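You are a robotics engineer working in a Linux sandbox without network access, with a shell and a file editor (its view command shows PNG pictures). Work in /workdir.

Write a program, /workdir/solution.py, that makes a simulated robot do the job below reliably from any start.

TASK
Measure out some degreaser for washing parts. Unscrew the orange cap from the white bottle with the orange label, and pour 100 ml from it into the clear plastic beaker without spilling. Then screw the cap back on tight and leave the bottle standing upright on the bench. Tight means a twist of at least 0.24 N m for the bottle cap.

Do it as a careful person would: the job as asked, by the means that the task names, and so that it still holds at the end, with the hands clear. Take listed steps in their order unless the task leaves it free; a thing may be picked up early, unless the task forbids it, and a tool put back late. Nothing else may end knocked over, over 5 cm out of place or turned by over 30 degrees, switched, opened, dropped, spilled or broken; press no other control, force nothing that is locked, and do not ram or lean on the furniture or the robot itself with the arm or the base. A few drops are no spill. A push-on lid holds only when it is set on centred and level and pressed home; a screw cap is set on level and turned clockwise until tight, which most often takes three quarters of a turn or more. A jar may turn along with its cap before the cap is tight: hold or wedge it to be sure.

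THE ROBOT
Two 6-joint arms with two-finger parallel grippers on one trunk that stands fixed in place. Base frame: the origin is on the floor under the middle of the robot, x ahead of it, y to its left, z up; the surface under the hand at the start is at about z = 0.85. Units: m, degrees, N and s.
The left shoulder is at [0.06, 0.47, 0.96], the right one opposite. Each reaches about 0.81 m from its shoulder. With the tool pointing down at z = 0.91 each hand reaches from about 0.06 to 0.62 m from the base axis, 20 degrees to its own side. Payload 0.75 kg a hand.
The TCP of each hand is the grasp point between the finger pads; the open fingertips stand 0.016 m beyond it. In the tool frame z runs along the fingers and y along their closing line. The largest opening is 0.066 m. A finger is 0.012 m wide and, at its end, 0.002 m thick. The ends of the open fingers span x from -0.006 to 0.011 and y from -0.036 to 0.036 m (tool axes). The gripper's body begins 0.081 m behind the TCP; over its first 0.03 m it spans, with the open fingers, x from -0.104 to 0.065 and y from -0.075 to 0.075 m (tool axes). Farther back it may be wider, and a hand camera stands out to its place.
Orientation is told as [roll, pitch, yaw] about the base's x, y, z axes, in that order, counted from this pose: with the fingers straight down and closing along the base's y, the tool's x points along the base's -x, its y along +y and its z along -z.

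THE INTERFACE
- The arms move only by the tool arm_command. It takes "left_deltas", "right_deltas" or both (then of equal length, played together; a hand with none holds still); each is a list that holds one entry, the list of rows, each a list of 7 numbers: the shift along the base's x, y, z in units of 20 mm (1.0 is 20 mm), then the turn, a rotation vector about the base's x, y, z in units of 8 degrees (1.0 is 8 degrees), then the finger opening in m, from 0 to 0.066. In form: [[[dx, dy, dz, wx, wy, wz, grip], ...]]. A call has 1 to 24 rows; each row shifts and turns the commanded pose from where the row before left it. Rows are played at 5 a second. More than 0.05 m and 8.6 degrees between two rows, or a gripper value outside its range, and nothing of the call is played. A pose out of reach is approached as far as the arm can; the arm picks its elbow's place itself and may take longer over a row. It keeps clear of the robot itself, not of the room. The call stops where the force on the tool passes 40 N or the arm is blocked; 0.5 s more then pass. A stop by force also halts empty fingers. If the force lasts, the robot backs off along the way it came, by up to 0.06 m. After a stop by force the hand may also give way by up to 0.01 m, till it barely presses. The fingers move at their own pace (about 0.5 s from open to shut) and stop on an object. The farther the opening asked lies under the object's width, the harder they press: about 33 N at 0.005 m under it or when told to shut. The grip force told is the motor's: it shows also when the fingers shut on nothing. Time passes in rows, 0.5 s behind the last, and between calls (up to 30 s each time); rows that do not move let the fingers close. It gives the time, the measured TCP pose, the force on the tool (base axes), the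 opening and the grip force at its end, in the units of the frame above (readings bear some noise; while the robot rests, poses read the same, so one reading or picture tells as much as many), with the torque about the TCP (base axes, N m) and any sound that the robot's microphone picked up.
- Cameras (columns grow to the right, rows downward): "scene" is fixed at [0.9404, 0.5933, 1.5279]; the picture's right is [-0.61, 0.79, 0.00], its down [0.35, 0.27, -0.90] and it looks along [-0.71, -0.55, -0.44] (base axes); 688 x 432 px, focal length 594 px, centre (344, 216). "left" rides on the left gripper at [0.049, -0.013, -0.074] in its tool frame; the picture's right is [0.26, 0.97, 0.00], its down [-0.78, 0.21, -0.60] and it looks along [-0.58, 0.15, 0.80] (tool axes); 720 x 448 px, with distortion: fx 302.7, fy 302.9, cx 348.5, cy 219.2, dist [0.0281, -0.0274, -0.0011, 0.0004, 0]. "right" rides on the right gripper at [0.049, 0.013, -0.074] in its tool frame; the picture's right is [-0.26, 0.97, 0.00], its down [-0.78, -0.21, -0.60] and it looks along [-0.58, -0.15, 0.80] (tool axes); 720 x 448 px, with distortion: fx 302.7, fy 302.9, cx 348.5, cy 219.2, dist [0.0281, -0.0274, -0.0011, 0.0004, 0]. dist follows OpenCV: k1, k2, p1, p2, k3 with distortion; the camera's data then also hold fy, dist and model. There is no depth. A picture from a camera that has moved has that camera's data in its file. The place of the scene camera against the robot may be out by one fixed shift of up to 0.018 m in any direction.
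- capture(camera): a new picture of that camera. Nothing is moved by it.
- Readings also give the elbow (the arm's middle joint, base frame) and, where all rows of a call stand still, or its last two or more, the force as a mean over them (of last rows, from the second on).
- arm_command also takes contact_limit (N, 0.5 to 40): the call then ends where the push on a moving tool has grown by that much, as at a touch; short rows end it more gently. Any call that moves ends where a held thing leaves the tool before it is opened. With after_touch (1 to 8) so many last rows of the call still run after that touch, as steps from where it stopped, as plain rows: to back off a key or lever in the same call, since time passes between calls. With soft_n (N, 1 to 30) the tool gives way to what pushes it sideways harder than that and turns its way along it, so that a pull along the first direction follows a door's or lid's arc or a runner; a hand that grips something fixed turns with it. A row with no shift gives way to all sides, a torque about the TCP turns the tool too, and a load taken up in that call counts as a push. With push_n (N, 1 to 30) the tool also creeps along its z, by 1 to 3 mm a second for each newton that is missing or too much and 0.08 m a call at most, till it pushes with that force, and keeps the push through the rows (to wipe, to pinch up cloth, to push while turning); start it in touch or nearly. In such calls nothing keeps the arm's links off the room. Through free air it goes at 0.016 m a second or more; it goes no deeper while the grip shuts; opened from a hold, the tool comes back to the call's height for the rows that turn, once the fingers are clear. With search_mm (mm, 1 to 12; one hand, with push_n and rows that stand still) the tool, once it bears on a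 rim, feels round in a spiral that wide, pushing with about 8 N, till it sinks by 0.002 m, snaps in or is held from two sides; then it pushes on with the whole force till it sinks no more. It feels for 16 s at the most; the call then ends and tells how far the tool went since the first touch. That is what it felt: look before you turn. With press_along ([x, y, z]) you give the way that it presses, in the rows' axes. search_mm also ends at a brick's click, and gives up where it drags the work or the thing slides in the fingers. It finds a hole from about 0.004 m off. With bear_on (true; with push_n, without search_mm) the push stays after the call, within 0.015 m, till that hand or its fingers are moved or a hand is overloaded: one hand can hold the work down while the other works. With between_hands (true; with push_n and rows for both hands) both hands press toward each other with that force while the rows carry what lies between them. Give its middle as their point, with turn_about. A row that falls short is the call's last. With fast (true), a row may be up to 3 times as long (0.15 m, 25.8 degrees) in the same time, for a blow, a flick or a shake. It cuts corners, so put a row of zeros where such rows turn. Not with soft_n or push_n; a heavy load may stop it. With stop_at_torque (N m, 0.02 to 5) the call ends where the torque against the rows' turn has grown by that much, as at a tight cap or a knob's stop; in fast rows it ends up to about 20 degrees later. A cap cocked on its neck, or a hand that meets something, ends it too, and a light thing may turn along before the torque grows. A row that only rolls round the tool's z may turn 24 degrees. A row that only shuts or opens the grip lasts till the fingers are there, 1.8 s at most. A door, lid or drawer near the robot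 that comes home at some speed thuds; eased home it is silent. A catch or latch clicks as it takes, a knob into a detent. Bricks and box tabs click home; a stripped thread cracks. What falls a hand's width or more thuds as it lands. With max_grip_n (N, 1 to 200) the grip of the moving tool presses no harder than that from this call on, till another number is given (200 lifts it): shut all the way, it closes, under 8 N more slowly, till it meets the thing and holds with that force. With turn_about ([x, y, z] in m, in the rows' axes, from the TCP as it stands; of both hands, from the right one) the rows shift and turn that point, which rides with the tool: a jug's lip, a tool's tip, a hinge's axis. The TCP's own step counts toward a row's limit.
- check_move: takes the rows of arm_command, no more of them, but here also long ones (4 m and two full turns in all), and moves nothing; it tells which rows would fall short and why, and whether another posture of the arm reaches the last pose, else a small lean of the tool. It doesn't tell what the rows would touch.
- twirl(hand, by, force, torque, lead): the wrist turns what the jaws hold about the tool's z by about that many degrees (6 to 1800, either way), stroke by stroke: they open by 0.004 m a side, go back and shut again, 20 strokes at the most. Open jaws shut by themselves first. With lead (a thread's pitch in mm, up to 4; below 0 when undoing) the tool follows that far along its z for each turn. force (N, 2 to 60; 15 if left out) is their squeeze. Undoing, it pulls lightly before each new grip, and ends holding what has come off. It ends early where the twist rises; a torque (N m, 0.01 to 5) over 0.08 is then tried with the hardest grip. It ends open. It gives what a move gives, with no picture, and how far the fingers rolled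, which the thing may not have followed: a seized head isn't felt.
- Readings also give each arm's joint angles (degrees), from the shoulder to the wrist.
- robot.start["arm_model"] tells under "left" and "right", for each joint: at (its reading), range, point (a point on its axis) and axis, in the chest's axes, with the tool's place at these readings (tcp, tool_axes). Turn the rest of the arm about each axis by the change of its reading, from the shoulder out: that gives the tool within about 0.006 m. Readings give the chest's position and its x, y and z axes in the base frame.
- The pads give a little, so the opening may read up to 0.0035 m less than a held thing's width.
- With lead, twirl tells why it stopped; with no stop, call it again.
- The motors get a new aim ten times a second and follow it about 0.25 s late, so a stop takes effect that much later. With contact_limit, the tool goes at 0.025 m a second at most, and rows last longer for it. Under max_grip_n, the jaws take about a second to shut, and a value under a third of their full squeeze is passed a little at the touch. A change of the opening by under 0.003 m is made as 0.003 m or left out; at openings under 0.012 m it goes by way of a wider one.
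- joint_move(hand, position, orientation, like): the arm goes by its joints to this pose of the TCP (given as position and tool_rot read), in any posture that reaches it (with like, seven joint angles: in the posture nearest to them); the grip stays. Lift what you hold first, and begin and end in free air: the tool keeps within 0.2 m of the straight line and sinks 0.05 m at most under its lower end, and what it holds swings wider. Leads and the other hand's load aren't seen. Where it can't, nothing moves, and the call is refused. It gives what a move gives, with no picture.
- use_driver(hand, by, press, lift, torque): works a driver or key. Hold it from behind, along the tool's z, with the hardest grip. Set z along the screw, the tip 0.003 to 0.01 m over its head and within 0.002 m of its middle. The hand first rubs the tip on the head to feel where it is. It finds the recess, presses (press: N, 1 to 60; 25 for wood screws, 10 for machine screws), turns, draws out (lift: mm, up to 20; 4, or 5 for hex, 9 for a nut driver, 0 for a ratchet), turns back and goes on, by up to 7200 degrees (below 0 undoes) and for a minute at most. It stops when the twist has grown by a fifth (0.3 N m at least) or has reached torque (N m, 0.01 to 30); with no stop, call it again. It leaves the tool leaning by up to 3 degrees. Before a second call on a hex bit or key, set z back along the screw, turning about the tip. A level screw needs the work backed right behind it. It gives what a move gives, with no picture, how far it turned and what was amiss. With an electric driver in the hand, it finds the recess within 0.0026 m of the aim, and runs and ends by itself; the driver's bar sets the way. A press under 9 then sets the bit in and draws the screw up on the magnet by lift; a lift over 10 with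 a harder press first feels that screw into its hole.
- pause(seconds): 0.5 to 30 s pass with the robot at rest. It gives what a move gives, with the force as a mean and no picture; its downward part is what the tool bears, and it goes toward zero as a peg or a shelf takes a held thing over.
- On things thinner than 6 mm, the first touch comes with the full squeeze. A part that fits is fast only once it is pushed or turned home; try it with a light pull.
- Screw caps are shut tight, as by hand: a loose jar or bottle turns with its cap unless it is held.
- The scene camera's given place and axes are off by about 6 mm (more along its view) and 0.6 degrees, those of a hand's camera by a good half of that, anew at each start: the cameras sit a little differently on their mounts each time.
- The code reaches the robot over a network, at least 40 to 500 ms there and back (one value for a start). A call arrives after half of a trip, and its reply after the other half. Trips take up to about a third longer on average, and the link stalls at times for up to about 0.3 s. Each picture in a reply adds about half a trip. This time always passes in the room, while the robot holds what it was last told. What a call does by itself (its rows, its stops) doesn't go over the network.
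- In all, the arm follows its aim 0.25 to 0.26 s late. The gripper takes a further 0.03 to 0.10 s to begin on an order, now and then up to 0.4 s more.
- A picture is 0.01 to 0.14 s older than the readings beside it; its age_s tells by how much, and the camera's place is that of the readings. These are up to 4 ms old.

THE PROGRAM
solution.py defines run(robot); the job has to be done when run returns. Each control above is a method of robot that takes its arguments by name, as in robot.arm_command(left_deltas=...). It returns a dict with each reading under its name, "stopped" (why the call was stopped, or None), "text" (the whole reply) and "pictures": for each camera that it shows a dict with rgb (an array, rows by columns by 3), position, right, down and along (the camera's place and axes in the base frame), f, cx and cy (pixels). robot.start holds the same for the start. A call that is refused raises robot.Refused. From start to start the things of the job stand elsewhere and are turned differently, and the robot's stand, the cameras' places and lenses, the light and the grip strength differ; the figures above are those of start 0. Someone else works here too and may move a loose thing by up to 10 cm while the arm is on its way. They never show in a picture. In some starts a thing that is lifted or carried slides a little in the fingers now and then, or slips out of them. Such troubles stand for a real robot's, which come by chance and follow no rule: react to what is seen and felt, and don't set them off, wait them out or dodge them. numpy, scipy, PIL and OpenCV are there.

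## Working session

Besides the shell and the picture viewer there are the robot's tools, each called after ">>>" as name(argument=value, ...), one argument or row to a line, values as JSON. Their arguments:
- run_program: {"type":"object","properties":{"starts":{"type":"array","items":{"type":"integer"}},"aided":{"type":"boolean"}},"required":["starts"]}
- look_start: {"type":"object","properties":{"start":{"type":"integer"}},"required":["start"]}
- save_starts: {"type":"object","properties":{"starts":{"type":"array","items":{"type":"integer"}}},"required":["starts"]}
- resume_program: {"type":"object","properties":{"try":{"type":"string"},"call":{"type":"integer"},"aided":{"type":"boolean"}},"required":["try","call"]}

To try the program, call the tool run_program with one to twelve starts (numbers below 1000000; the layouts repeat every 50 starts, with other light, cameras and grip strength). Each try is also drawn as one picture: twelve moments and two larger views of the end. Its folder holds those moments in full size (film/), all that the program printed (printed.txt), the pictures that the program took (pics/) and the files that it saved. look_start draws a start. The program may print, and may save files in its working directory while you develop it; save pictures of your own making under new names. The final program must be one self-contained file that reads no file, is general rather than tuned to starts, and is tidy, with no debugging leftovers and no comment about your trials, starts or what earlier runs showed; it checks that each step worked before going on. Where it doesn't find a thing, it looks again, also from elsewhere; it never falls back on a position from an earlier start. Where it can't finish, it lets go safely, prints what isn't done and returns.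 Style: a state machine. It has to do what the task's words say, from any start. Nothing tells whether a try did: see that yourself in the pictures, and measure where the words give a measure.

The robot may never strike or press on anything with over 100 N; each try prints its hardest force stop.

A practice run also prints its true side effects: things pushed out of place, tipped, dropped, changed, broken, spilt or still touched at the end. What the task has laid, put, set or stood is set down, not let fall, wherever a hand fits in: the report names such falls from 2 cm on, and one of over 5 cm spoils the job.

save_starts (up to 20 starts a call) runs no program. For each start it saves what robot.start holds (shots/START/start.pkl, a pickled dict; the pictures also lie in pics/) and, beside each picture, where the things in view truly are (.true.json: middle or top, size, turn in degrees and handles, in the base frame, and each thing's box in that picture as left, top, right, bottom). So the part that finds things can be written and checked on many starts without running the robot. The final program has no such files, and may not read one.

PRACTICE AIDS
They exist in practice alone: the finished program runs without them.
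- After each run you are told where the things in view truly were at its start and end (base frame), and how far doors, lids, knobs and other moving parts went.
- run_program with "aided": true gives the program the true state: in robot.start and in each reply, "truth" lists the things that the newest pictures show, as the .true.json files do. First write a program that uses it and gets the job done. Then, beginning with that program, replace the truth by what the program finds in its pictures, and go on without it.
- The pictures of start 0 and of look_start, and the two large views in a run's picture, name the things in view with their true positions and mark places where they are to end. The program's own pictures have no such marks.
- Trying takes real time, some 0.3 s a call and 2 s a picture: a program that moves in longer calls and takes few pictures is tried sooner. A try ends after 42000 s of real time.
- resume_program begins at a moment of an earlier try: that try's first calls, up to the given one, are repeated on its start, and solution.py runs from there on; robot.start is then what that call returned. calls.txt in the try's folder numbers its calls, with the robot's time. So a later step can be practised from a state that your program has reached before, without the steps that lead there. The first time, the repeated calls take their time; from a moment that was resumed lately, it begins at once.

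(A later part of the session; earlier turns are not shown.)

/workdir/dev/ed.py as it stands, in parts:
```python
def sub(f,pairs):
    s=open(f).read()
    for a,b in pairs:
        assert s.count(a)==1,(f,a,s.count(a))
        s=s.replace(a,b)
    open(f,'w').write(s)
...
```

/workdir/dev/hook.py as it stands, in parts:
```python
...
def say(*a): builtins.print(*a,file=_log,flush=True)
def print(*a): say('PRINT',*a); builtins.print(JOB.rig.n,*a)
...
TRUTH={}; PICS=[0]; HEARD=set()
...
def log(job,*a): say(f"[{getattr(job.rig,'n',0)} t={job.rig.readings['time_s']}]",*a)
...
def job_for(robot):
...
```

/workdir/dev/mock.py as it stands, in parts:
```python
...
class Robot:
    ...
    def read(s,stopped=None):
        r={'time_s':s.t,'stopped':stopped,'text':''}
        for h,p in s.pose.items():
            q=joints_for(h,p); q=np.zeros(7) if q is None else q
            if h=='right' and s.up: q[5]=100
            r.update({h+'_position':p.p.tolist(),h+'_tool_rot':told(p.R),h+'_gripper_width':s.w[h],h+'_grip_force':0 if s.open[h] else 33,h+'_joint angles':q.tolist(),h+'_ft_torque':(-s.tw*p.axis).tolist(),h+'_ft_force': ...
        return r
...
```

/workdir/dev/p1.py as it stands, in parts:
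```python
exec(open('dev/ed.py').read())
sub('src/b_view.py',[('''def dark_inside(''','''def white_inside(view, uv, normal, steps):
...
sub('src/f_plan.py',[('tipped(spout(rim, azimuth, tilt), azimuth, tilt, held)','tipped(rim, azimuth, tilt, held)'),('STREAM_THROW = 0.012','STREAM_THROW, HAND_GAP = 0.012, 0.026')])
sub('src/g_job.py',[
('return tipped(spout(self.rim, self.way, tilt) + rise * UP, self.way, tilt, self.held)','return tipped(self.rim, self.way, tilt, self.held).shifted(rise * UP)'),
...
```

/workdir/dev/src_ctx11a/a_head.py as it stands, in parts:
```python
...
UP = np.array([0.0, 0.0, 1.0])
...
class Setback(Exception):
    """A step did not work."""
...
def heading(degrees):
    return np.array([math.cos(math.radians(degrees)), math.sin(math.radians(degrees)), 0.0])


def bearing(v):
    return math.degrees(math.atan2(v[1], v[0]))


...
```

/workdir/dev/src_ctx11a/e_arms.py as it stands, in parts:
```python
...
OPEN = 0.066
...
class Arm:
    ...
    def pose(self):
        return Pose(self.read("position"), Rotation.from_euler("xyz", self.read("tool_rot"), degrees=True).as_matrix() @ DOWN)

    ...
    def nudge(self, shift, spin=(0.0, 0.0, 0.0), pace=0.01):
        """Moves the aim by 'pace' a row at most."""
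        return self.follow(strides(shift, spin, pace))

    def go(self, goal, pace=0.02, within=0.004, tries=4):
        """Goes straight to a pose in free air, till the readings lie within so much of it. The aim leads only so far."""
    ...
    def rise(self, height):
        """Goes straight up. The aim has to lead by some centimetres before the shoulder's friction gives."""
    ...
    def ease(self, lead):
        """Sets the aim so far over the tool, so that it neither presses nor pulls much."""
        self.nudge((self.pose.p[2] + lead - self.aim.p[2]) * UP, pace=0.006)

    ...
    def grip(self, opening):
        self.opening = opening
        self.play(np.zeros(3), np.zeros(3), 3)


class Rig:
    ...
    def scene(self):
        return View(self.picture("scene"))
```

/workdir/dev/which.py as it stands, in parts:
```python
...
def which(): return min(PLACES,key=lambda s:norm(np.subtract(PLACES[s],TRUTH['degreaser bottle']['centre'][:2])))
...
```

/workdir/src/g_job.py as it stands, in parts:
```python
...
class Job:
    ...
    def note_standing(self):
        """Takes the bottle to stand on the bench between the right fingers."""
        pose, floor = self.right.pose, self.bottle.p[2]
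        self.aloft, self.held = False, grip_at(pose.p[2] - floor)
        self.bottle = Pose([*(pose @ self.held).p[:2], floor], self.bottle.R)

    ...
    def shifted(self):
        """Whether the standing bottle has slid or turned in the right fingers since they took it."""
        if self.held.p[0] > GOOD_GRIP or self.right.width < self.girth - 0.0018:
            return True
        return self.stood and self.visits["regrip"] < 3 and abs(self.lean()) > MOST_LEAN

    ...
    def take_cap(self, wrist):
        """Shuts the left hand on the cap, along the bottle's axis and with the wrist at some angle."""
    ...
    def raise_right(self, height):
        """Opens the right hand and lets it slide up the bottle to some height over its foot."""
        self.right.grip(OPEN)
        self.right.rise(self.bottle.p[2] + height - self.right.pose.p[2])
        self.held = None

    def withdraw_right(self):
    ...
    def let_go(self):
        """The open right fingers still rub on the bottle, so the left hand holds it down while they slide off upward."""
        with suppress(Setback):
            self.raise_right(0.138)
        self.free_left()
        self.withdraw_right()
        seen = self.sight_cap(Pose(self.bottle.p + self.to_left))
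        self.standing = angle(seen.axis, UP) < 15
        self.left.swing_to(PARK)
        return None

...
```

```bash
cd /workdir; for s in 13 16 55 9 2 8 4; do echo "=== $s"; grep  "DRAGGED\|SHUT\|] lean \|tighten t" runs/058_start$s/log.txt | sed 's/right p=.*w=/w=/; s/q=\[[^]]*\]//; s/cap=.*//' | cut -c1-160; done; echo; awk '/DRAGGED/{f=1} f' runs/058_start26/log.txt | grep -v "sight_\|find_" | cut -c1-420
```

```text
=== 13
SHUT true tilt=0 z=0.944 centre along=5 h=91 w=0.0621
[61 t=72.8] lean -1.5 w=0.0622  tle=[0.398, 0.164, 0.945]/2/-68 
DRAGGED 0.03 -0.04 true tilt=11 z=0.947 centre along=2 h=114 w=0.0625
[73 t=96.2] lean -12.5 w=0.0625  tle=[0.38, 0.136, 0.947]/12/-67 
[75 t=105.4] lean -2.0 w=0.0625  tle=[0.39, 0.151, 0.945]/1/-66 
SHUT true tilt=0 z=0.944 centre along=0 h=100 w=0.0628
[83 t=119.0] lean -0.8 w=0.0628  tle=[0.39, 0.153, 0.944]/0/-65 
DRAGGED 0.035 0.035 true tilt=12 z=0.947 centre along=-8 h=137 w=0.0622
[123 t=181.8] lean 11.9 w=0.0622  tle=[0.405, 0.175, 0.947]/13/-63 
[125 t=190.3] lean 0.3 w=0.0622  tle=[0.394, 0.158, 0.944]/1/-65 
SHUT true tilt=0 z=0.944 centre along=-3 h=92 w=0.0619
[134 t=205.4] lean -0.9 w=0.0619  tle=[0.394, 0.157, 0.944]/0/-65 
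[187 t=281.8] tighten turned=263 idle=0.04 [0.22 0.34 0.35 0.38 0.38 0.41 0.47] w=0.0318 tle=[0.393, 0.159, 0.944]/0/-64 
=== 16
SHUT true tilt=0 z=0.944 centre along=3 h=90 w=0.0633
[48 t=76.8] lean -0.9 w=0.0631  tle=[0.381, 0.134, 0.944]/1/124 
DRAGGED 0.03 0.03 true tilt=12 z=0.947 centre along=-3 h=122 w=0.0624
[62 t=105.7] lean 11.3 w=0.0624  tle=[0.396, 0.156, 0.947]/13/123 
[64 t=113.5] lean 2.6 w=0.0624  tle=[0.386, 0.142, 0.945]/3/123 
SHUT true tilt=0 z=0.944 centre along=-1 h=99 w=0.0617
[72 t=126.6] lean -0.4 w=0.0617  tle=[0.384, 0.139, 0.944]/0/123 
DRAGGED 0.03 -0.04 true tilt=4 z=0.945 centre along=1 h=132 w=0.0617
[114 t=203.8] lean -1.8 w=0.0617  tle=[0.365, 0.11, 0.945]/3/122 
SHUT true tilt=0 z=0.944 centre along=4 h=97 w=0.064
[122 t=219.5] lean 0.7 w=0.064  tle=[0.365, 0.112, 0.944]/0/122 
[170 t=308.6] tighten turned=264 idle=0.08 [0.21 0.39 0.43 0.45 0.51] w=0.0318 tle=[0.366, 0.111, 0.944]/1/121 
=== 55
SHUT true tilt=0 z=0.944 centre along=-8 h=86 w=0.0625
[56 t=75.2] lean 1.6 w=0.0625  tle=[0.336, 0.156, 0.944]/0/32 
DRAGGED 0.035 -0.04 true tilt=22 z=0.946 centre along=-5 h=101 w=0.0639
[67 t=96.8] lean -22.9 w=0.0639  tle=[0.307, 0.137, 0.946]/22/33 
[69 t=103.0] lean -23.7 w=0.0635  tle=[0.306, 0.137, 0.946]/23/33 
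[73 t=117.3] lean -0.9 w=0.0625  tle=[0.335, 0.158, 0.945]/3/28 
SHUT true tilt=0 z=0.944 centre along=-6 h=91 w=0.063
[81 t=129.5] lean 0.6 w=0.063  tle=[0.337, 0.16, 0.944]/0/31 
DRAGGED 0.03 0.04 true tilt=16 z=0.947 centre along=-18 h=124 w=0.0625
[117 t=189.6] lean 16.4 w=0.0625  tle=[0.362, 0.176, 0.947]/16/30 
[119 t=196.7] lean 0.8 w=0.0625  tle=[0.338, 0.163, 0.944]/1/31 
SHUT true tilt=0 z=0.944 centre along=-10 h=91 w=0.0623
[127 t=208.5] lean 0.6 w=0.0623  tle=[0.337, 0.161, 0.944]/0/31 
[164 t=265.7] tighten turned=261 idle=0.06 [0.23 0.33 0.32 0.36 0.41 0.41 0.46] w=0.0324 tle=[0.336, 0.161, 0.944]/1/30 
=== 9
SHUT true tilt=0 z=0.944 centre along=2 h=96 w=0.0627
[50 t=65.0] lean 0.2 w=0.0627  tle=[0.41, 0.148, 0.945]/3/-124 
DRAGGED 0.035 0.04 true tilt=11 z=0.947 centre along=-1 h=135 w=0.064
[63 t=89.7] lean 12.9 w=0.064  tle=[0.432, 0.178, 0.947]/12/-125 
[65 t=96.5] lean -0.4 w=0.0637  tle=[0.419, 0.163, 0.944]/1/-125 
SHUT true tilt=0 z=0.944 centre along=6 h=76 w=0.0637
[74 t=112.8] lean 0.5 w=0.0637  tle=[0.419, 0.161, 0.944]/0/-125 
DRAGGED 0.035 -0.045 true tilt=3 z=0.945 centre along=5 h=113 w=0.063
[113 t=178.8] lean -2.9 w=0.063  tle=[0.397, 0.126, 0.945]/2/-126 
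SHUT true tilt=0 z=0.944 centre along=6 h=90 w=0.0643
[122 t=192.2] lean 0.5 w=0.0643  tle=[0.396, 0.127, 0.944]/0/-125 
[160 t=253.0] tighten turned=261 idle=0.04 [0.23 0.36 0.38 0.39 0.4  0.48] w=0.032 tle=[0.395, 0.127, 0.944]/1/-126 
=== 2
SHUT true tilt=0 z=0.944 centre along=3 h=94 w=0.0624
[48 t=69.1] lean -0.2 w=0.0624  tle=[0.38, 0.14, 0.944]/1/1 
DRAGGED 0.035 0.045 true tilt=18 z=0.947 centre along=-11 h=126 w=0.0624
[60 t=98.5] lean 18.6 w=0.0624  tle=[0.401, 0.171, 0.947]/18/-1 
[62 t=109.6] lean 1.3 w=0.0624  tle=[0.383, 0.148, 0.944]/1/-1 
SHUT true tilt=0 z=0.944 centre along=-2 h=97 w=0.0624
[69 t=127.2] lean 0.7 w=0.0624  tle=[0.382, 0.147, 0.944]/0/0 
DRAGGED 0.035 -0.05 true tilt=23 z=0.946 centre along=7 h=133 w=0.0617
[112 t=205.1] lean -22.8 w=0.0617  tle=[0.361, 0.114, 0.946]/24/-2 
[114 t=217.8] lean -1.6 w=0.0617  tle=[0.381, 0.145, 0.945]/2/0 
SHUT true tilt=0 z=0.944 centre along=-3 h=98 w=0.062
[121 t=233.5] lean 0.6 w=0.062  tle=[0.381, 0.147, 0.944]/0/1 
[153 t=295.4] tighten turned=262 idle=0.04 [0.21 0.3  0.25 0.35 0.39 0.4 ] w=0.0317 tle=[0.379, 0.148, 0.945]/2/1 
=== 8
SHUT true tilt=0 z=0.944 centre along=0 h=94 w=0.0622
[47 t=57.7] lean -2.8 w=0.0615  tle=[0.357, 0.123, 0.945]/3/-102 
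DRAGGED 0.035 0.04 true tilt=0 z=0.944 centre along=-19 h=104 w=0.059
[59 t=81.5] lean 0.5 w=0.059  tle=[0.369, 0.148, 0.944]/0/-98 
SHUT true tilt=0 z=0.944 centre along=-20 h=100 w=0.0587
[65 t=93.3] lean 0.7 w=0.0587  tle=[0.37, 0.148, 0.944]/0/-98 
DRAGGED 0.03 0.045 true tilt=17 z=0.947 centre along=-29 h=133 w=0.058
[100 t=151.8] lean 17.4 w=0.058  tle=[0.391, 0.178, 0.947]/17/-97 
[102 t=160.2] lean -0.4 w=0.058  tle=[0.372, 0.154, 0.944]/1/-100 
SHUT true tilt=1 z=0.944 centre along=-19 h=96 w=0.059
[110 t=172.5] lean 0.6 w=0.059  tle=[0.373, 0.154, 0.944]/1/-100 
[150 t=230.9] tighten turned=261 idle=0.06 [0.22 0.33 0.33 0.38 0.4  0.4  0.44] w=0.0318 tle=[0.373, 0.155, 0.944]/1/-100 
=== 4
SHUT true tilt=0 z=0.944 centre along=2 h=94 w=0.0633
DRAGGED 0.035 0.035 true tilt=13 z=0.947 centre along=-7 h=126 w=0.0625
[44 t=53.5] lean 13.5 w=0.0622  tle=[0.368, 0.117, 0.947]/14/85 
[46 t=62.2] lean 1.9 w=0.0622  tle=[0.355, 0.102, 0.945]/2/85 
SHUT true tilt=0 z=0.944 centre along=-2 h=98 w=0.0617
[53 t=75.9] lean -0.3 w=0.0617  tle=[0.353, 0.098, 0.944]/0/84 
DRAGGED 0.035 0.04 true tilt=16 z=0.947 centre along=-11 h=131 w=0.0617
[94 t=141.1] lean 15.3 w=0.0617  tle=[0.374, 0.122, 0.947]/16/84 
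[96 t=149.5] lean 1.3 w=0.0615  tle=[0.356, 0.104, 0.945]/1/83 
SHUT true tilt=0 z=0.944 centre along=-4 h=99 w=0.0612
[103 t=162.2] lean 2.2 w=0.0612  tle=[0.355, 0.102, 0.944]/0/84 
[132 t=211.7] tighten turned=273 idle=0.04 [0.23 0.48 0.5 ] w=0.032 tle=[0.353, 0.104, 0.945]/1/84 

DRAGGED 0.035 0.04 true tilt=2 z=0.947 centre along=8 h=98 w=0.0649
== 68 t=81.3 bring
[69 t=81.3] lean -2.0 right p=[0.4053 0.1969 0.9481] aim-p=[ 4.  2. 19.] w=0.0649 q=[65.5, 56.4, 0.0, 59.0, 24.4, -27.5, -26.0] tle=[0.417, 0.198, 0.947]/2/-1 cap=[0.415, 0.195, 1.036]/2/-1 ker=[0.577, -0.163, 0.895]/0/133
[70 t=81.3] look_round [ 0.5619 -0.1556  0.9392] to_room=[ 0.0165  0.0003 -0.    ] bench=0.8502 edge=0.338 gap=0.073 tle=[0.418, 0.198, 0.947]/2/-1 cap=[0.416, 0.195, 1.036]/2/-1 ker=[0.577, -0.163, 0.895]/0/133
== 70 t=81.3 centre
== 74 t=91.9 unscrew
[95 t=115.6] take_cap left p=[0.4192 0.1963 1.0428] aim-p=[ 3. -3. -2.] w=0.0319 q=[38.0, 19.8, 0.0, 66.4, -1.6, 95.3, -165.2] gf=32.9 tle=[0.419, 0.199, 0.945]/1/-1 cap=[0.418, 0.197, 1.034]/1/-1 ker=[0.577, -0.163, 0.895]/0/133
[102 t=126.1] pull_cap True left p=[0.4207 0.1948 1.1076] aim-p=[ 2. -2. -1.] w=0.0319 q=[38.2, 23.1, 0.0, 48.5, -2.0, 109.4, 164.8]
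PRINT carry: the right hand does not rise
== 108 t=135.9 take_stock
== 108 t=135.9 shut_right
[110 t=138.7] note_standing held=92.2 b=[0.4149 0.194  0.855 ] right p=[0.4092 0.1985 0.9472] aim-p=[ 1. -0. 18.] w=0.0649 q=[65.3, 57.1, 0.0, 57.4, 25.0, -26.5, -27.1] tle=[0.421, 0.2, 0.946]/2/0 cap=[0.424, 0.432, 1.146]/10/-68 ker=[0.577, -0.163, 0.895]/0/133
SHUT true tilt=2 z=0.946 centre along=8 h=97 w=0.0649
== 111 t=138.7 bring
[112 t=138.7] lean -2.4 right p=[0.4092 0.1985 0.9472] aim-p=[ 1. -0. 18.] w=0.0649 q=[65.3, 57.1, 0.0, 57.4, 25.0, -26.5, -27.1] tle=[0.421, 0.2, 0.946]/2/0 cap=[0.424, 0.432, 1.146]/10/-68 ker=[0.577, -0.163, 0.895]/0/133
[113 t=138.7] look_round [ 0.5619 -0.1556  0.9392] to_room=[ 0.0165  0.0003 -0.    ] bench=0.8502 edge=0.338 gap=0.077 tle=[0.421, 0.2, 0.945]/2/0 cap=[0.423, 0.432, 1.146]/10/-68 ker=[0.577, -0.163, 0.895]/0/133
== 113 t=138.7 offer
== 120 t=152.2 seat
[135 t=170.8] hook gap=5.1 left p=[0.4174 0.1957 1.0509] aim-p=[-2. -5. -2.] w=0.0319 q=[38.1, 18.5, 0.0, 66.7, -1.4, 94.9, 165.5]
== 137 t=171.9 tighten
  [141] !! arm_command ['stopped in row 24 (left hand): the torque grew by the amount asked; the commanded pose is now the measured one']
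[146 t=191.7] tighten turned=321 idle=0.03 [0.25 0.35 0.34 0.38 0.41] w=0.0319 tle=[0.421, 0.2, 0.945]/2/0 cap=[0.419, 0.199, 1.034]/1/9 ker=[0.577, -0.163, 0.895]/0/133
== 146 t=191.7 let_go
[157 t=208.0] SETBACK the right hand does not rise left p=[0.4171 0.1992 1.1094] aim-p=[ 1. -1. -4.] w=0.0658 q=[37.6, 21.8, 0.0, 50.2, -1.1, 109.1, -156.6] right p=[0.4099 0.2002 0.9594] aim-p=[-0. -2. 29.] w=0.066 q=[65.3, 56.0, 0.0, 56.7, 27.7, -24.1, -30.4] tle=[0.421, 0.201, 0.957]/2/-1 cap=[0.418, 0.201, 1.046]/2/8 ker=[0.577, -0.163, 0.895]/0/133
PRINT let_go: the right hand does not rise
== 157 t=208.0 take_stock
== 157 t=208.0 let_go
[166 t=220.7] SETBACK the right hand does not rise left p=[0.4177 0.1989 1.1092] aim-p=[ 0. -0. -4.] w=0.0658 q=[37.6, 22.0, 0.0, 49.9, -1.1, 109.2, -156.6] right p=[0.4095 0.2007 0.964 ] aim-p=[ 0. -2. 28.] w=0.066 q=[65.4, 55.7, 0.0, 56.4, 28.4, -23.6, -31.1] tle=[0.42, 0.202, 0.961]/2/-1 cap=[0.418, 0.202, 1.051]/2/8 ker=[0.577, -0.163, 0.895]/0/133
PRINT let_go: the right hand does not rise
== 166 t=220.7 take_stock
== 166 t=220.7 let_go
[175 t=233.5] SETBACK the right hand does not rise left p=[0.4177 0.1987 1.1086] aim-p=[ 0. -0. -3.] w=0.0658 q=[37.6, 22.1, 0.0, 49.9, -1.1, 109.2, -156.6] right p=[0.4087 0.1998 0.9644] aim-p=[ 1. -1. 30.] w=0.066 q=[65.4, 55.3, 0.0, 57.0, 28.1, -23.7, -30.9] tle=[0.42, 0.201, 0.962]/2/-1 cap=[0.417, 0.201, 1.051]/2/8 ker=[0.577, -0.163, 0.895]/0/133
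PRINT let_go: the right hand does not rise
== 175 t=233.5 take_stock
== 175 t=233.5 give_up
PRINT Not done: the bottle was not seen standing free
```

```bash
cd /workdir && cat > /tmp/p.py <<'EOF'
exec(open('dev/ed.py').read())
g='src/g_job.py'
sub(g,[('''        """The open right fingers still rub on the bottle, so the left hand holds it down while they slide off upward."""
        with suppress(Setback):
            self.raise_right(0.138)
''','''        """The left hand holds the bottle while the right fingers slide off it: upward, or back where the arm is too weak."""
        with suppress(Setback):
            self.raise_right(0.138)
        if self.astride:
            self.right.ease(0.015)
            self.right.go(self.right.pose.shifted(0.008 * UP - 0.04 * self.right.pose.axis), 0.004, 0.008, 2)
'''),
('''        self.right.grip(OPEN)
        self.right.rise(self.bottle.p[2] + height - self.right.pose.p[2])
        self.held = None
''','''        self.right.grip(OPEN)
        self.held = None
        self.right.rise(self.bottle.p[2] + height - self.right.pose.p[2])
''')])
EOF
python /tmp/p.py
cat > dev/e19.py <<'EOF'
def rel(j):
    t=TRUTH; b=np.array(t['degreaser bottle']['centre']); f=heading(bearing(j.right.pose.axis))
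    return f"true tilt={t['degreaser bottle']['tilt']} at={b} centre along={(b-j.right.pose.p)@f*1000:.0f} h={(j.right.pose.p[2]-.85)*1000:.0f} w={j.right.width} q={j.right.read('joint angles')[3]}"
def run(robot):
    j=job_for(robot); R=j.right; s=which()
    d={13:.03,26:.04,9:.03,2:.03,5:0,4:0}[s]
    real_raise,real_free=j.raise_right,j.free_left
    def centre():
        del j.centre
        if d: R.nudge(d*heading(bearing(R.pose.axis)),pace=.006)
        j.note_standing(); j.rig.scene(); say('DRAGGED',d,rel(j)); return j.centre
    def unscrew():
        j.take_cap(0); j.left.ease(-.004); j.tight=j.dosed=True; j.rig.scene(); say('HELD',rel(j)); return j.let_go
    def raise_right(h):
        if h<.15 and s in(5,4,2):
            R.grip(OPEN); j.held=None; raise Setback('forced')
        try: real_raise(h)
        finally: j.rig.scene(); say('RAISED',h,rel(j))
    def free_left():
        j.rig.scene(); say('OUT',rel(j)); real_free(); j.rig.scene(); say('FREED',rel(j))
    j.centre,j.unscrew,j.raise_right,j.free_left=centre,unscrew,raise_right,free_left
    j.run()
EOF
dev/mk.sh dev/hook.py dev/which.py dev/e19.py
```

```text
(no output)
```

>>> run_program(
  starts=[13,26,9,2,55,4],
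  aided=true,
)

```text
start 13: the program ran to its end; ended at 139 s after 107 calls; force stops 0; side effects: none; picture: runs/059_start13/film.png
truly, at the start (base frame, m): degreaser bottle middle [0.549, 0.072, 0.944], turned -97.0 degrees; wash beaker middle [0.447, -0.133, 0.895], turned 76.0 degrees; bottle cap middle [0.549, 0.072, 1.033], turned -97.0 degrees
truly, at the end (base frame, m): degreaser bottle middle [0.412, 0.195, 0.944], turned -67.0 degrees; wash beaker middle [0.447, -0.133, 0.895], turned 76.0 degrees; bottle cap middle [0.412, 0.195, 1.034], turned -67.0 degrees; yellow harness brake connector middle [0.649, 0.189, 0.865], turned -60.0 degrees; blue-ringed harness throttle connector middle [0.659, 0.203, 0.868], turned -80.0 degrees; green harness display connector middle [0.67, 0.201, 0.876], turned -59.0 degrees; yellow-ringed harness brake connector middle [0.657, 0.228, 0.864], turned -121.0 degrees; wiring harness middle [0.645, 0.239, 0.857], turned 163.0 degrees; test lead plug middle [0.641, 0.566, 0.855], turned 96.0 degrees; harness branch middle [0.679, 0.249, 0.869]; harness branch middle [0.682, 0.244, 0.865]; harness main connector middle [0.694, 0.188, 0.856], turned 56.0 degrees; harness cable middle [0.69, 0.219, 0.859]; harness branch middle [0.683, 0.247, 0.858]; right brake handle middle [0.713, 0.106, 0.862], turned to -0.0 degrees (shut 0.0, open 22.0); harness branch middle [0.689, 0.24, 0.859]
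truly, parts that move: left brake handle turns from 0 (shut) to 22 (open) degrees: -0 at the start, -0 to -0 on the way, -0 at the end; right brake handle turns from 0 (shut) to 22 (open) degrees: -0 at the start, -0 to -0 on the way, -0 at the end
107 Done: about 0 ml poured, cap tight, bottle standing

start 26: the program ran to its end; ended at 162 s after 134 calls; force stops 2, the hardest at 40 N; side effects: degreaser tipped; degreaser/cap was dropped, not set down; degreaser was dropped, not set down; picture: runs/059_start26/film.png
truly, at the start (base frame, m): degreaser bottle middle [0.442, 0.093, 0.944], turned -6.0 degrees; wash beaker middle [0.577, -0.163, 0.895], turned 133.0 degrees; bottle cap middle [0.442, 0.093, 1.033], turned -6.0 degrees
truly, at the end (base frame, m): degreaser bottle middle [0.312, 0.263, 0.034], turned 87.0 degrees; wash beaker middle [0.577, -0.163, 0.895], turned 133.0 degrees; yellow harness brake connector middle [0.649, 0.189, 0.865], turned -60.0 degrees; blue-ringed harness throttle connector middle [0.659, 0.203, 0.868], turned -80.0 degrees; green harness display connector middle [0.67, 0.201, 0.876], turned -59.0 degrees; wiring harness middle [0.645, 0.239, 0.857], turned 163.0 degrees; test lead plug middle [0.641, 0.566, 0.855], turned 96.0 degrees; yellow-ringed harness brake connector middle [0.657, 0.228, 0.864], turned -121.0 degrees; harness branch middle [0.679, 0.249, 0.869]; harness branch middle [0.682, 0.244, 0.865]; harness branch middle [0.683, 0.247, 0.858]
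truly, parts that move: right brake handle turns from 0 (shut) to 22 (open) degrees: -0 at the start, -0 to -0 on the way, -0 at the end; left brake handle turns from 0 (shut) to 22 (open) degrees: -0 at the start, -0 to -0 on the way, -0 at the end; right barrel adjuster turns from 0 (shut) to 1800 (open) degrees: 0 at the start, 0 to 0 on the way, 0 at the end
58 the bottle has shifted in the fingers
100 let_go: the right arm was stopped on its way
110 let_go: the right arm was stopped on its way
129 let_go: the left hand does not see the cap
134 Not done: the bottle was not seen standing free

start 9: the program ran to its end; ended at 127 s after 90 calls; force stops 0; side effects: none; picture: runs/059_start9/film.png
truly, at the start (base frame, m): degreaser bottle middle [0.425, 0.138, 0.944], turned -125.0 degrees; wash beaker middle [0.539, -0.21, 0.895], turned 43.0 degrees; bottle cap middle [0.425, 0.138, 1.033], turned -125.0 degrees; microfibre cloth middle [0.48, -0.512, 0.853], its own corners [[0.37, -0.417, 0.854], [0.385, -0.619, 0.853], [0.589, -0.607, 0.855], [0.576, -0.402, 0.856]], 100% lying open; nail brush middle [0.62, -0.37, 0.867], turned -5.0 degrees
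truly, at the end (base frame, m): degreaser bottle middle [0.422, 0.174, 0.944], turned -121.0 degrees; wash beaker middle [0.539, -0.21, 0.895], turned 43.0 degrees; bottle cap middle [0.422, 0.174, 1.034], turned -121.0 degrees; yellow harness brake connector middle [0.649, 0.239, 0.865], turned -60.0 degrees; green harness display connector middle [0.67, 0.251, 0.876], turned -59.0 degrees; yellow-ringed harness brake connector middle [0.657, 0.278, 0.864], turned -121.0 degrees; wiring harness middle [0.645, 0.289, 0.857], turned 163.0 degrees; harness branch middle [0.679, 0.299, 0.869]; right brake handle middle [0.713, 0.156, 0.862], turned to -0.0 degrees (shut 0.0, open 22.0); harness branch middle [0.682, 0.294, 0.865]; test lead plug middle [0.641, 0.616, 0.855], turned 96.0 degrees; harness main connector middle [0.694, 0.238, 0.856], turned 56.0 degrees; harness branch middle [0.683, 0.297, 0.858]; harness cable middle [0.69, 0.269, 0.859]; harness branch middle [0.689, 0.29, 0.859]; left brake handle middle [0.733, 0.038, 0.862], turned to -0.0 degrees (shut 0.0, open 22.0)
truly, parts that move: right brake handle turns from 0 (shut) to 22 (open) degrees: -0 at the start, -0 to -0 on the way, -0 at the end; left brake handle turns from 0 (shut) to 22 (open) degrees: -0 at the start, -0 to -0 on the way, -0 at the end
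90 Done: about 0 ml poured, cap tight, bottle standing

start 2: the program ran to its end; ended at 139 s after 85 calls; force stops 0; side effects: none; picture: runs/059_start2/film.png
truly, at the start (base frame, m): degreaser bottle middle [0.408, 0.056, 0.944], turned -26.0 degrees; wash beaker middle [0.473, -0.075, 0.895], turned -170.0 degrees; bottle cap middle [0.408, 0.056, 1.033], turned -26.0 degrees; yellow harness brake connector middle [0.599, 0.189, 0.865], turned -60.0 degrees; blue-ringed harness throttle connector middle [0.609, 0.203, 0.868], turned -80.0 degrees; green harness display connector middle [0.62, 0.201, 0.876], turned -59.0 degrees; yellow-ringed harness brake connector middle [0.607, 0.228, 0.864], turned -121.0 degrees; wiring harness middle [0.595, 0.239, 0.857], turned 163.0 degrees; harness branch middle [0.629, 0.249, 0.869]; harness branch middle [0.632, 0.244, 0.865]; harness branch middle [0.633, 0.247, 0.858]; harness cable middle [0.64, 0.218, 0.859]
truly, at the end (base frame, m): degreaser bottle middle [0.346, 0.093, 0.944], turned 17.0 degrees; wash beaker middle [0.473, -0.075, 0.895], turned -170.0 degrees; bottle cap middle [0.346, 0.093, 1.033], turned 17.0 degrees; test lead plug middle [0.591, 0.566, 0.855], turned 96.0 degrees; wiring harness middle [0.595, 0.239, 0.857], turned 163.0 degrees; yellow-ringed harness brake connector middle [0.607, 0.228, 0.864], turned -121.0 degrees; harness branch middle [0.629, 0.249, 0.869]; harness branch middle [0.632, 0.244, 0.865]; right brake handle middle [0.663, 0.105, 0.862], turned to -0.0 degrees (shut 0.0, open 22.0); harness branch middle [0.639, 0.24, 0.859]; harness cable middle [0.64, 0.218, 0.859]; left brake handle middle [0.683, -0.013, 0.862], turned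 to -0.0 degrees (shut 0.0, open 22.0); brake lever lead middle [0.699, 0.058, 0.855]; chainring middle [0.747, 0.39, 0.86], turned 95.0 degrees; left brake lever middle [0.702, 0.052, 0.865], turned -90.0 degrees
truly, parts that move: left brake handle turns from 0 (shut) to 22 (open) degrees: -0 at the start, -0 to -0 on the way, -0 at the end; right brake handle turns from 0 (shut) to 22 (open) degrees: -0 at the start, -0 to -0 on the way, -0 at the end; left barrel adjuster turns from 0 (shut) to 1800 (open) degrees: 0 at the start, 0 to 0 on the way, 0 at the end
85 Done: about 0 ml poured, cap tight, bottle standing

start 55: the program ran to its end; ended at 151 s after 107 calls; force stops 2, the hardest at 40 N; side effects: degreaser is still touched; picture: runs/059_start55/film.png
truly, at the start (base frame, m): degreaser bottle middle [0.38, 0.169, 0.944], turned 26.0 degrees; wash beaker middle [0.361, 0.015, 0.895], turned 126.0 degrees; bottle cap middle [0.38, 0.169, 1.033], turned 26.0 degrees; microfibre cloth middle [0.43, -0.512, 0.853], its own corners [[0.32, -0.417, 0.854], [0.335, -0.619, 0.853], [0.539, -0.607, 0.855], [0.526, -0.402, 0.856]], 100% lying open; wiring harness middle [0.595, 0.289, 0.857], turned 163.0 degrees; yellow-ringed harness brake connector middle [0.607, 0.278, 0.864], turned -121.0 degrees; nail brush middle [0.57, -0.37, 0.867], turned -5.0 degrees; blue-ringed harness throttle connector middle [0.609, 0.253, 0.868], turned -80.0 degrees; yellow harness brake connector middle [0.599, 0.239, 0.865], turned -60.0 degrees; green harness display connector middle [0.62, 0.251, 0.876], turned -59.0 degrees; harness branch middle [0.629, 0.299, 0.869]; harness branch middle [0.632, 0.294, 0.865]; harness branch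 middle [0.633, 0.297, 0.858]; sponge middle [0.53, -0.68, 0.866]; harness cable middle [0.64, 0.269, 0.859]; lock ring middle [0.6, -0.28, 0.9], turned -90.0 degrees
truly, at the end (base frame, m): degreaser bottle middle [0.267, 0.106, 1.035], turned 30.0 degrees; wash beaker middle [0.361, 0.015, 0.895], turned 126.0 degrees; bottle cap middle [0.277, 0.121, 1.123], turned 30.0 degrees; wiring harness middle [0.595, 0.289, 0.857], turned 163.0 degrees; yellow-ringed harness brake connector middle [0.607, 0.278, 0.864], turned -121.0 degrees; harness branch middle [0.629, 0.299, 0.869]; blue-ringed harness throttle connector middle [0.609, 0.253, 0.868], turned -80.0 degrees; green harness display connector middle [0.62, 0.251, 0.876], turned -59.0 degrees; harness branch middle [0.632, 0.294, 0.865]; yellow harness brake connector middle [0.599, 0.239, 0.865], turned -60.0 degrees; harness branch middle [0.633, 0.297, 0.858]; harness branch middle [0.639, 0.29, 0.859]; harness cable middle [0.64, 0.269, 0.859]; test lead plug middle [0.591, 0.616, 0.855], turned 96.0 degrees; right brake handle middle [0.663, 0.156, 0.862], turned to -0.0 degrees (shut 0.0, open 22.0)
truly, parts that move: left brake handle turns from 0 (shut) to 22 (open) degrees: -0 at the start, -0 to -0 on the way, -0 at the end; right brake handle turns from 0 (shut) to 22 (open) degrees: -0 at the start, -0 to -0 on the way, -0 at the end
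82 let_go: the right arm was stopped on its way
96 let_go: the right arm was stopped on its way
102 let_go: the left hand does not see the cap
107 Not done: the bottle was not seen standing free

start 4: the program ran to its end; ended at 125 s after 108 calls; force stops 0; side effects: degreaser/cap is still touched; picture: runs/059_start4/film.png
truly, at the start (base frame, m): degreaser bottle middle [0.351, 0.096, 0.944], turned 88.0 degrees; wash beaker middle [0.319, -0.14, 0.895], turned 11.0 degrees; bottle cap middle [0.351, 0.096, 1.033], turned 88.0 degrees; microfibre cloth middle [0.38, -0.612, 0.853], its own corners [[0.27, -0.517, 0.854], [0.285, -0.719, 0.853], [0.489, -0.707, 0.855], [0.476, -0.502, 0.856]], 100% lying open; nail brush middle [0.52, -0.47, 0.867], turned -5.0 degrees; lock ring middle [0.55, -0.38, 0.9], turned -90.0 degrees; yellow harness brake connector middle [0.549, 0.139, 0.865], turned -60.0 degrees; blue-ringed harness throttle connector middle [0.559, 0.153, 0.868], turned -80.0 degrees; yellow-ringed harness brake connector middle [0.557, 0.178, 0.864], turned -121.0 degrees; green harness display connector middle [0.57, 0.151, 0.876], turned -59.0 degrees; wiring harness middle [0.545, 0.189, 0.857], turned 163.0 degrees; harness branch middle [0.579, 0.199, 0.869]; harness branch middle [0.582, 0.194, 0.865]; harness branch middle [0.583, 0.197, 0.858]; harness branch middle [0.589, 0.19, 0.859]; harness cable middle [0.59, 0.169, 0.859]
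truly, at the end (base frame, m): degreaser bottle middle [0.453, 0.434, 1.069], turned -131.0 degrees; wash beaker middle [0.319, -0.14, 0.895], turned 11.0 degrees; bottle cap middle [0.442, 0.429, 1.157], turned -131.0 degrees; yellow harness brake connector middle [0.549, 0.139, 0.865], turned -60.0 degrees; blue-ringed harness throttle connector middle [0.559, 0.153, 0.868], turned -80.0 degrees; harness branch middle [0.579, 0.199, 0.869]; green harness display connector middle [0.57, 0.151, 0.876], turned -59.0 degrees; wiring harness middle [0.545, 0.189, 0.857], turned 163.0 degrees; yellow-ringed harness brake connector middle [0.557, 0.178, 0.864], turned -121.0 degrees; harness branch middle [0.582, 0.194, 0.865]; harness branch middle [0.583, 0.197, 0.858]; chainring middle [0.697, 0.34, 0.86], turned 95.0 degrees; harness branch middle [0.589, 0.19, 0.859]; right brake handle middle [0.613, 0.056, 0.862], turned to -0.0 degrees (shut 0.0, open 22.0); harness main connector middle [0.594, 0.138, 0.856], turned 56.0 degrees; harness cable middle [0.59, 0.169, 0.859]
truly, parts that move: right brake handle turns from 0 (shut) to 22 (open) degrees: -0 at the start, -0 to -0 on the way, -0 at the end; left brake handle turns from 0 (shut) to 22 (open) degrees: -0 at the start, -0 to -0 on the way, -0 at the end
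93 let_go: the left hand does not see the cap
97 let_go: the left arm was stopped on its way
103 let_go: the left hand does not see the cap
108 Not done: the bottle was not seen standing free
```

```bash
cd /workdir; for s in 13 26 9 2 55 4; do echo "=== $s"; grep  "DRAGGED\|HELD\|RAISED\|OUT\|FREED\|PRINT\|!!" runs/059_start$s/log.txt | cut -c1-200; done
```

```text
=== 13
DRAGGED 0.03 true tilt=2 at=[0.413 0.193 0.945] centre along=-1 h=85 w=0.0622 q=56.4
HELD true tilt=1 at=[0.413 0.194 0.944] centre along=-1 h=85 w=0.0621 q=55.8
RAISED 0.138 true tilt=1 at=[0.413 0.194 0.944] centre along=-4 h=147 w=0.066 q=54.4
OUT true tilt=1 at=[0.413 0.194 0.944] centre along=-4 h=147 w=0.066 q=54.4
FREED true tilt=0 at=[0.412 0.195 0.944] centre along=-4 h=150 w=0.066 q=54.2
RAISED 0.163 true tilt=0 at=[0.412 0.195 0.944] centre along=-5 h=172 w=0.066 q=52.6
PRINT Done: about 0 ml poured, cap tight, bottle standing
=== 26
PRINT the bottle has shifted in the fingers
DRAGGED 0.04 true tilt=0 at=[0.415 0.198 0.944] centre along=6 h=108 w=0.0642 q=58.5
HELD true tilt=0 at=[0.415 0.199 0.944] centre along=5 h=108 w=0.0642 q=57.8
RAISED 0.138 true tilt=1 at=[0.415 0.2   0.946] centre along=5 h=112 w=0.066 q=57.2
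  [100] !! arm_command ['stops so far: 1, the hardest at 40 N', 'stopped in row 9 (right hand): the force on the tool passed its limit at 40 N (the readings are from after the stop); the commanded pos
PRINT let_go: the right arm was stopped on its way
RAISED 0.138 true tilt=3 at=[0.404 0.182 0.948] centre along=6 h=115 w=0.066 q=66.2
  [110] !! arm_command ['stops so far: 2, the hardest at 40 N', 'stopped in row 4 (right hand): the force on the tool passed its limit at 40 N (the readings are from after the stop); the commanded pos
PRINT let_go: the right arm was stopped on its way
RAISED 0.138 true tilt=14 at=[0.38  0.15  0.952] centre along=4 h=120 w=0.066 q=79.2
OUT true tilt=14 at=[0.38  0.15  0.952] centre along=4 h=120 w=0.066 q=79.2
FREED true tilt=12 at=[0.381 0.15  0.956] centre along=5 h=124 w=0.066 q=79.2
RAISED 0.163 true tilt=12 at=[0.381 0.153 1.001] centre along=5 h=169 w=0.066 q=76.2
PRINT let_go: the left hand does not see the cap
OUT true tilt=90 at=[0.312 0.263 0.034] centre along=151 h=243 w=0.066 q=98.4
FREED true tilt=90 at=[0.312 0.263 0.034] centre along=151 h=243 w=0.066 q=98.6
PRINT Not done: the bottle was not seen standing free
=== 9
DRAGGED 0.03 true tilt=0 at=[0.42  0.173 0.944] centre along=2 h=93 w=0.0627 q=66.0
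HELD true tilt=0 at=[0.421 0.174 0.944] centre along=2 h=93 w=0.0627 q=65.4
RAISED 0.138 true tilt=0 at=[0.421 0.175 0.944] centre along=0 h=142 w=0.0659 q=63.8
OUT true tilt=0 at=[0.421 0.175 0.944] centre along=0 h=142 w=0.0659 q=63.8
FREED true tilt=0 at=[0.422 0.174 0.944] centre along=-0 h=146 w=0.0659 q=63.6
RAISED 0.163 true tilt=0 at=[0.422 0.174 0.944] centre along=-1 h=167 w=0.0659 q=62.1
PRINT Done: about 0 ml poured, cap tight, bottle standing
=== 2
DRAGGED 0.03 true tilt=0 at=[0.392 0.163 0.944] centre along=-4 h=93 w=0.0617 q=71.5
HELD true tilt=0 at=[0.393 0.164 0.944] centre along=-4 h=93 w=0.0617 q=71.0
OUT true tilt=8 at=[0.377 0.14  0.947] centre along=9 h=80 w=0.066 q=85.0
FREED true tilt=7 at=[0.378 0.139 0.953] centre along=9 h=86 w=0.066 q=85.2
RAISED 0.163 true tilt=8 at=[0.38  0.143 1.034] centre along=9 h=167 w=0.066 q=83.0
PRINT Done: about 0 ml poured, cap tight, bottle standing
=== 55
DRAGGED 0 true tilt=1 at=[0.335 0.156 0.944] centre along=-8 h=88 w=0.0625 q=69.3
HELD true tilt=1 at=[0.335 0.157 0.944] centre along=-8 h=88 w=0.0625 q=68.9
  [82] !! arm_command ['stops so far: 1, the hardest at 40 N', 'stopped in row 11 (right hand): the force on the tool passed its limit at 40 N (the readings are from after the stop); the commanded pos
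PRINT let_go: the right arm was stopped on its way
OUT true tilt=3 at=[0.318 0.137 0.945] centre along=-2 h=77 w=0.0661 q=78.4
FREED true tilt=3 at=[0.318 0.137 0.945] centre along=-2 h=77 w=0.0661 q=78.4
RAISED 0.163 true tilt=5 at=[0.319 0.14  1.028] centre along=-2 h=161 w=0.0661 q=75.3
  [96] !! arm_command ['stops so far: 2, the hardest at 40 N', 'stopped in row 8 (right hand): the force on the tool passed its limit at 40 N (the readings are from after the stop); the commanded pose
PRINT let_go: the right arm was stopped on its way
OUT true tilt=48 at=[0.27  0.106 1.037] centre along=3 h=176 w=0.0661 q=87.7
FREED true tilt=47 at=[0.27  0.107 1.036] centre along=3 h=176 w=0.0661 q=87.6
PRINT let_go: the left hand does not see the cap
OUT true tilt=47 at=[0.27  0.107 1.036] centre along=3 h=176 w=0.0661 q=87.6
FREED true tilt=47 at=[0.27  0.107 1.036] centre along=2 h=175 w=0.0661 q=87.4
PRINT Not done: the bottle was not seen standing free
=== 4
DRAGGED 0 true tilt=0 at=[0.351 0.095 0.944] centre along=1 h=92 w=0.063 q=96.1
HELD true tilt=0 at=[0.351 0.095 0.944] centre along=1 h=91 w=0.0628 q=96.2
OUT true tilt=6 at=[0.335 0.074 0.946] centre along=16 h=86 w=0.066 q=106.2
FREED true tilt=7 at=[0.33  0.077 1.003] centre along=16 h=115 w=0.066 q=106.3
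RAISED 0.163 true tilt=7 at=[0.33  0.078 1.003] centre along=15 h=169 w=0.066 q=104.8
PRINT let_go: the left hand does not see the cap
OUT true tilt=8 at=[0.329 0.078 1.003] centre along=112 h=213 w=0.066 q=122.8
  [97] !! arm_command ['left hand out of reach, approached as far as the arm can: row 4 (row 4: joint 5 at its end (1 is at the shoulder); short by 0.007 m and 0.0 degrees)']
PRINT let_go: the left arm was stopped on its way
OUT true tilt=8 at=[0.33  0.077 1.04 ] centre along=113 h=213 w=0.066 q=122.9
FREED true tilt=8 at=[0.33  0.077 1.04 ] centre along=113 h=213 w=0.066 q=123.0
PRINT let_go: the left hand does not see the cap
OUT true tilt=7 at=[0.33  0.077 1.039] centre along=113 h=213 w=0.066 q=123.0
FREED true tilt=8 at=[0.33  0.077 1.038] centre along=113 h=214 w=0.066 q=123.0
PRINT Not done: the bottle was not seen standing free
```

```bash
cd /workdir && cat > /tmp/p.py <<'EOF'
exec(open('dev/ed.py').read())
g='src/g_job.py'
sub(g,[('''        """The left hand holds the bottle while the right fingers slide off it: upward, or back where the arm is too weak."""
        with suppress(Setback):
            self.raise_right(0.138)
        if self.astride:
            self.right.ease(0.015)
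            self.right.go(self.right.pose.shifted(0.008 * UP - 0.04 * self.right.pose.axis), 0.004, 0.008, 2)
''','''        """The open right fingers still rub on the bottle, so the left hand holds it down while they slide off upward."""
        with suppress(Setback):
            self.raise_right(0.138)
''')])
EOF
python /tmp/p.py
head -c 1500 runs/058_start26/calls.txt; echo; tail -32 runs/058_start26/calls.txt | cut -c1-250; ls runs/058_start26 | head -50
```

```text
1 3.1 s arm_command
2 3.1 s capture
3 8.0 s joint_move
4 10.0 s arm_command
5 11.4 s arm_command
6 12.1 s arm_command
7 13.2 s pause
8 13.2 s capture
9 13.8 s capture
10 16.1 s arm_command
11 16.9 s arm_command
12 17.9 s pause
13 18.0 s capture
14 18.7 s capture
15 20.0 s arm_command
16 21.1 s pause
17 21.1 s capture
18 23.8 s arm_command
19 24.6 s arm_command
20 25.6 s pause
21 25.7 s capture
22 27.4 s arm_command
23 28.2 s arm_command
24 29.0 s arm_command
25 29.7 s arm_command
26 30.7 s arm_command
27 31.4 s arm_command
28 32.5 s pause
29 32.5 s capture
30 33.9 s arm_command
31 34.6 s arm_command
32 35.4 s arm_command
33 36.2 s arm_command
34 36.9 s arm_command
35 37.7 s arm_command
36 38.7 s pause
37 38.8 s capture
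38 41.2 s arm_command
39 42.9 s arm_command
40 43.9 s arm_command
41 45.9 s arm_command
42 46.6 s arm_command
43 48.0 s arm_command
44 48.0 s capture
45 48.1 s capture
46 50.6 s arm_command
47 51.6 s arm_command
48 52.6 s arm_command
49 53.5 s arm_command
50 55.3 s arm_command
51 56.5 s arm_command
52 57.4 s arm_command
53 58.4 s arm_command
54 59.4 s arm_command
55 60.3 s arm_command
56 61.3 s arm_command
57 61.3 s capture
58 66.2 s capture
59 68.6 s arm_command
60 69.9 s arm_command
61 71.3 s arm_command
62 72.7 s arm_command
63 74.0 s arm_command
64 75.0 s arm_command
65 76.3 s arm_command
66 79.3 s arm_command
67 81.3 s arm_command
68 81.3 s capture
69 81.4 s capture
70 85.8 s capture
71 88.9 s arm_command
72 89.9 s pause
73 90.0 s capture
74 91.9 s arm_com
149 195.7 s arm_command
150 197.1 s arm_command
151 199.0 s arm_command
152 200.4 s arm_command
153 202.1 s arm_command
154 203.3 s arm_command
155 204.7 s arm_command
156 206.0 s arm_command
157 208.0 s arm_command
158 209.2 s arm_command
159 210.5 s arm_command
160 211.9 s arm_command
161 213.8 s arm_command
162 215.0 s arm_command
163 216.2 s arm_command
164 217.5 s arm_command
165 218.9 s arm_command
166 220.7 s arm_command
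167 221.8 s arm_command
168 223.2 s arm_command
169 224.6 s arm_command
170 226.5 s arm_command
171 227.7 s arm_command
172 228.8 s arm_command
173 230.2 s arm_command
174 231.6 s arm_command
175 233.5 s arm_command
176 234.7 s arm_command
177 235.9 s arm_command
178 237.0 s arm_command
179 242.4 s arm_command
180 246.5 s arm_command
calls.txt
film
film.png
log.txt
pics
printed.txt
solution.py
state_0.txt
state_108.txt
state_111.txt
state_113.txt
state_120.txt
state_13.txt
state_137.txt
state_146.txt
state_157.txt
state_166.txt
state_175.txt
state_2.txt
state_37.txt
state_41.txt
state_44.txt
state_56.txt
state_68.txt
state_70.txt
state_74.txt
```

```bash
cd /workdir && cat > dev/letgo.py <<'EOF'
exec(open('src/a_head.py').read())
import glob,re
rows=[]
for d in sorted(glob.glob('runs/0[45][0-9]_start*')):
    if d[5:8] in('059',) or d[5:8]<'042': continue
    try: L=open(d+'/log.txt').read()
    except: continue
    m=re.search(r'== (\d+) t=([\d.]+) let_go',L)
    if not m: continue
    n=int(m[1])
    try: S=eval(open(f'{d}/state_{n}.txt').read())
    except Exception as e: continue
    r=S['readings']; C=open(d+'/calls.txt').read().strip().split('\n')
    rows.append((r['right_gripper_width'],r['right_joint angles'][3],r['right_position'][2],len(C)-n,L.count('does not rise\n'),d[5:]))
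for r in sorted(rows,reverse=True): print(*r)
EOF
python dev/letgo.py | awk '{printf "%s | ", $0; if(NR%3==0) print ""}'
```

```text
0.0651 91.1 0.9445 14 0 053_start54 | 0.0651 89.2 0.9502 14 0 049_start54 | 0.065 96.1 0.9387 15 0 057_start8 | 
0.065 70.7 0.9556 15 0 049_start28 | 0.0647 57.4 0.9456 34 4 058_start26 | 0.064 85.2 0.9398 15 0 058_start9 | 
0.064 78.1 0.9355 15 0 044_start14 | 0.0638 83.1 0.9492 14 0 054_start39 | 0.0636 93.6 0.9475 15 0 058_start16 | 
0.0636 75.9 0.9389 15 0 049_start57 | 0.0635 81.9 0.941 39 0 042_start15 | 0.0635 78.6 0.9424 15 0 056_start31 | 
0.0634 83.1 0.9294 15 0 049_start6 | 0.0634 78.6 0.9407 14 0 043_start19 | 0.0634 72.2 0.9335 16 0 049_start55 | 
0.0633 79.7 0.9407 14 0 049_start65 | 0.0633 55.7 0.9408 14 0 042_start22 | 0.0632 75.8 0.9352 14 0 054_start32 | 
0.0632 74.4 0.9358 15 0 056_start32 | 0.0632 60.8 0.948 15 0 049_start72 | 0.0631 79.6 0.9474 14 0 053_start24 | 
0.0631 71.3 0.9412 34 0 042_start7 | 0.0631 56.2 0.9399 14 0 053_start22 | 0.063 78.8 0.9266 39 0 042_start1 | 
0.063 78.6 0.9393 14 0 043_start11 | 0.063 77.6 0.9286 15 0 044_start1 | 0.063 72.4 0.9368 14 0 043_start3 | 
0.063 71.4 0.9346 15 0 044_start25 | 0.063 68.3 0.9388 14 0 053_start55 | 0.063 61.5 0.9347 16 0 056_start5 | 
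0.063 55.8 0.9306 16 0 057_start9 | 0.0629 60.7 0.9373 14 0 053_start5 | 0.0627 80.3 0.9465 15 0 056_start2 | 
0.0627 76.6 0.9417 14 0 043_start9 | 0.0627 75.8 0.9428 15 0 056_start9 | 0.0627 73.9 0.9433 14 0 053_start9 | 
0.0626 88.0 0.9418 14 0 043_start18 | 0.0626 85.0 0.9457 16 0 056_start80 | 0.0625 95.6 0.9442 38 0 042_start4 | 
0.0625 80.1 0.9425 14 0 043_start20 | 0.0625 77.2 0.9556 30 1 056_start13 | 0.0625 66.2 0.934 15 0 057_start55 | 
0.0624 81.5 0.9343 16 0 057_start2 | 0.0624 78.0 0.9379 38 0 042_start14 | 0.0624 72.7 0.9376 14 0 042_start5 | 
0.0623 91.9 0.9365 40 0 042_start6 | 0.0623 91.8 0.9457 15 0 057_start16 | 0.0623 89.1 0.9354 14 0 054_start35 | 
0.0623 87.3 0.9655 14 0 044_start6 | 0.0623 75.1 0.9439 15 0 056_start38 | 0.0622 86.9 0.9616 14 0 056_start30 | 
0.0622 81.0 0.9471 14 0 043_start17 | 0.0622 79.7 0.9454 15 0 044_start24 | 0.0622 73.1 0.9426 14 0 042_start13 | 
0.0621 84.4 0.9449 14 0 054_start36 | 0.0621 73.4 0.9434 14 0 054_start34 | 0.0621 69.0 0.9355 15 0 053_start13 | 
0.0621 66.7 0.9413 15 0 058_start55 | 0.062 78.9 0.9483 15 0 058_start2 | 0.0619 81.4 0.9407 14 0 053_start16 | 
0.0619 73.8 0.9481 15 0 056_start34 | 0.0619 72.7 0.945 15 0 049_start63 | 0.0618 76.4 0.948 14 0 054_start38 | 
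0.0618 73.3 0.9448 14 0 053_start26 | 0.0617 103.1 0.9419 15 0 057_start4 | 0.0616 88.6 0.9519 15 0 044_start23 | 
0.0616 79.7 0.9311 15 0 054_start33 | 0.0616 72.0 0.9423 15 0 058_start13 | 0.0616 62.5 0.9403 14 0 054_start37 | 
0.0615 77.0 0.9502 38 0 042_start0 | 0.0614 88.6 0.9376 15 0 056_start35 | 0.0613 75.6 0.9402 13 0 043_start21 | 
0.0612 92.9 0.9492 14 0 058_start4 | 0.0611 87.9 0.9494 14 0 054_start30 | 0.0611 83.3 0.9468 15 0 049_start58 | 
0.0611 81.2 0.9486 14 0 053_start2 | 0.0611 71.4 0.9514 14 0 053_start28 | 0.061 87.0 0.9487 14 0 053_start8 | 
0.061 83.2 0.9491 14 0 043_start16 | 0.0609 97.4 0.9508 13 0 043_start12 | 0.0607 74.0 0.9468 14 0 054_start31 | 
0.0605 85.6 0.9425 14 0 043_start10 | 0.0605 73.2 0.9517 15 0 044_start26 | 0.0603 76.0 0.951 15 0 049_start27 | 
0.0602 75.8 0.9517 15 0 044_start27 | 0.0601 80.9 0.9498 20 3 043_start2 | 0.0598 66.2 0.9485 15 0 056_start26 | 
0.0587 72.1 0.9462 15 0 058_start8 | 
```

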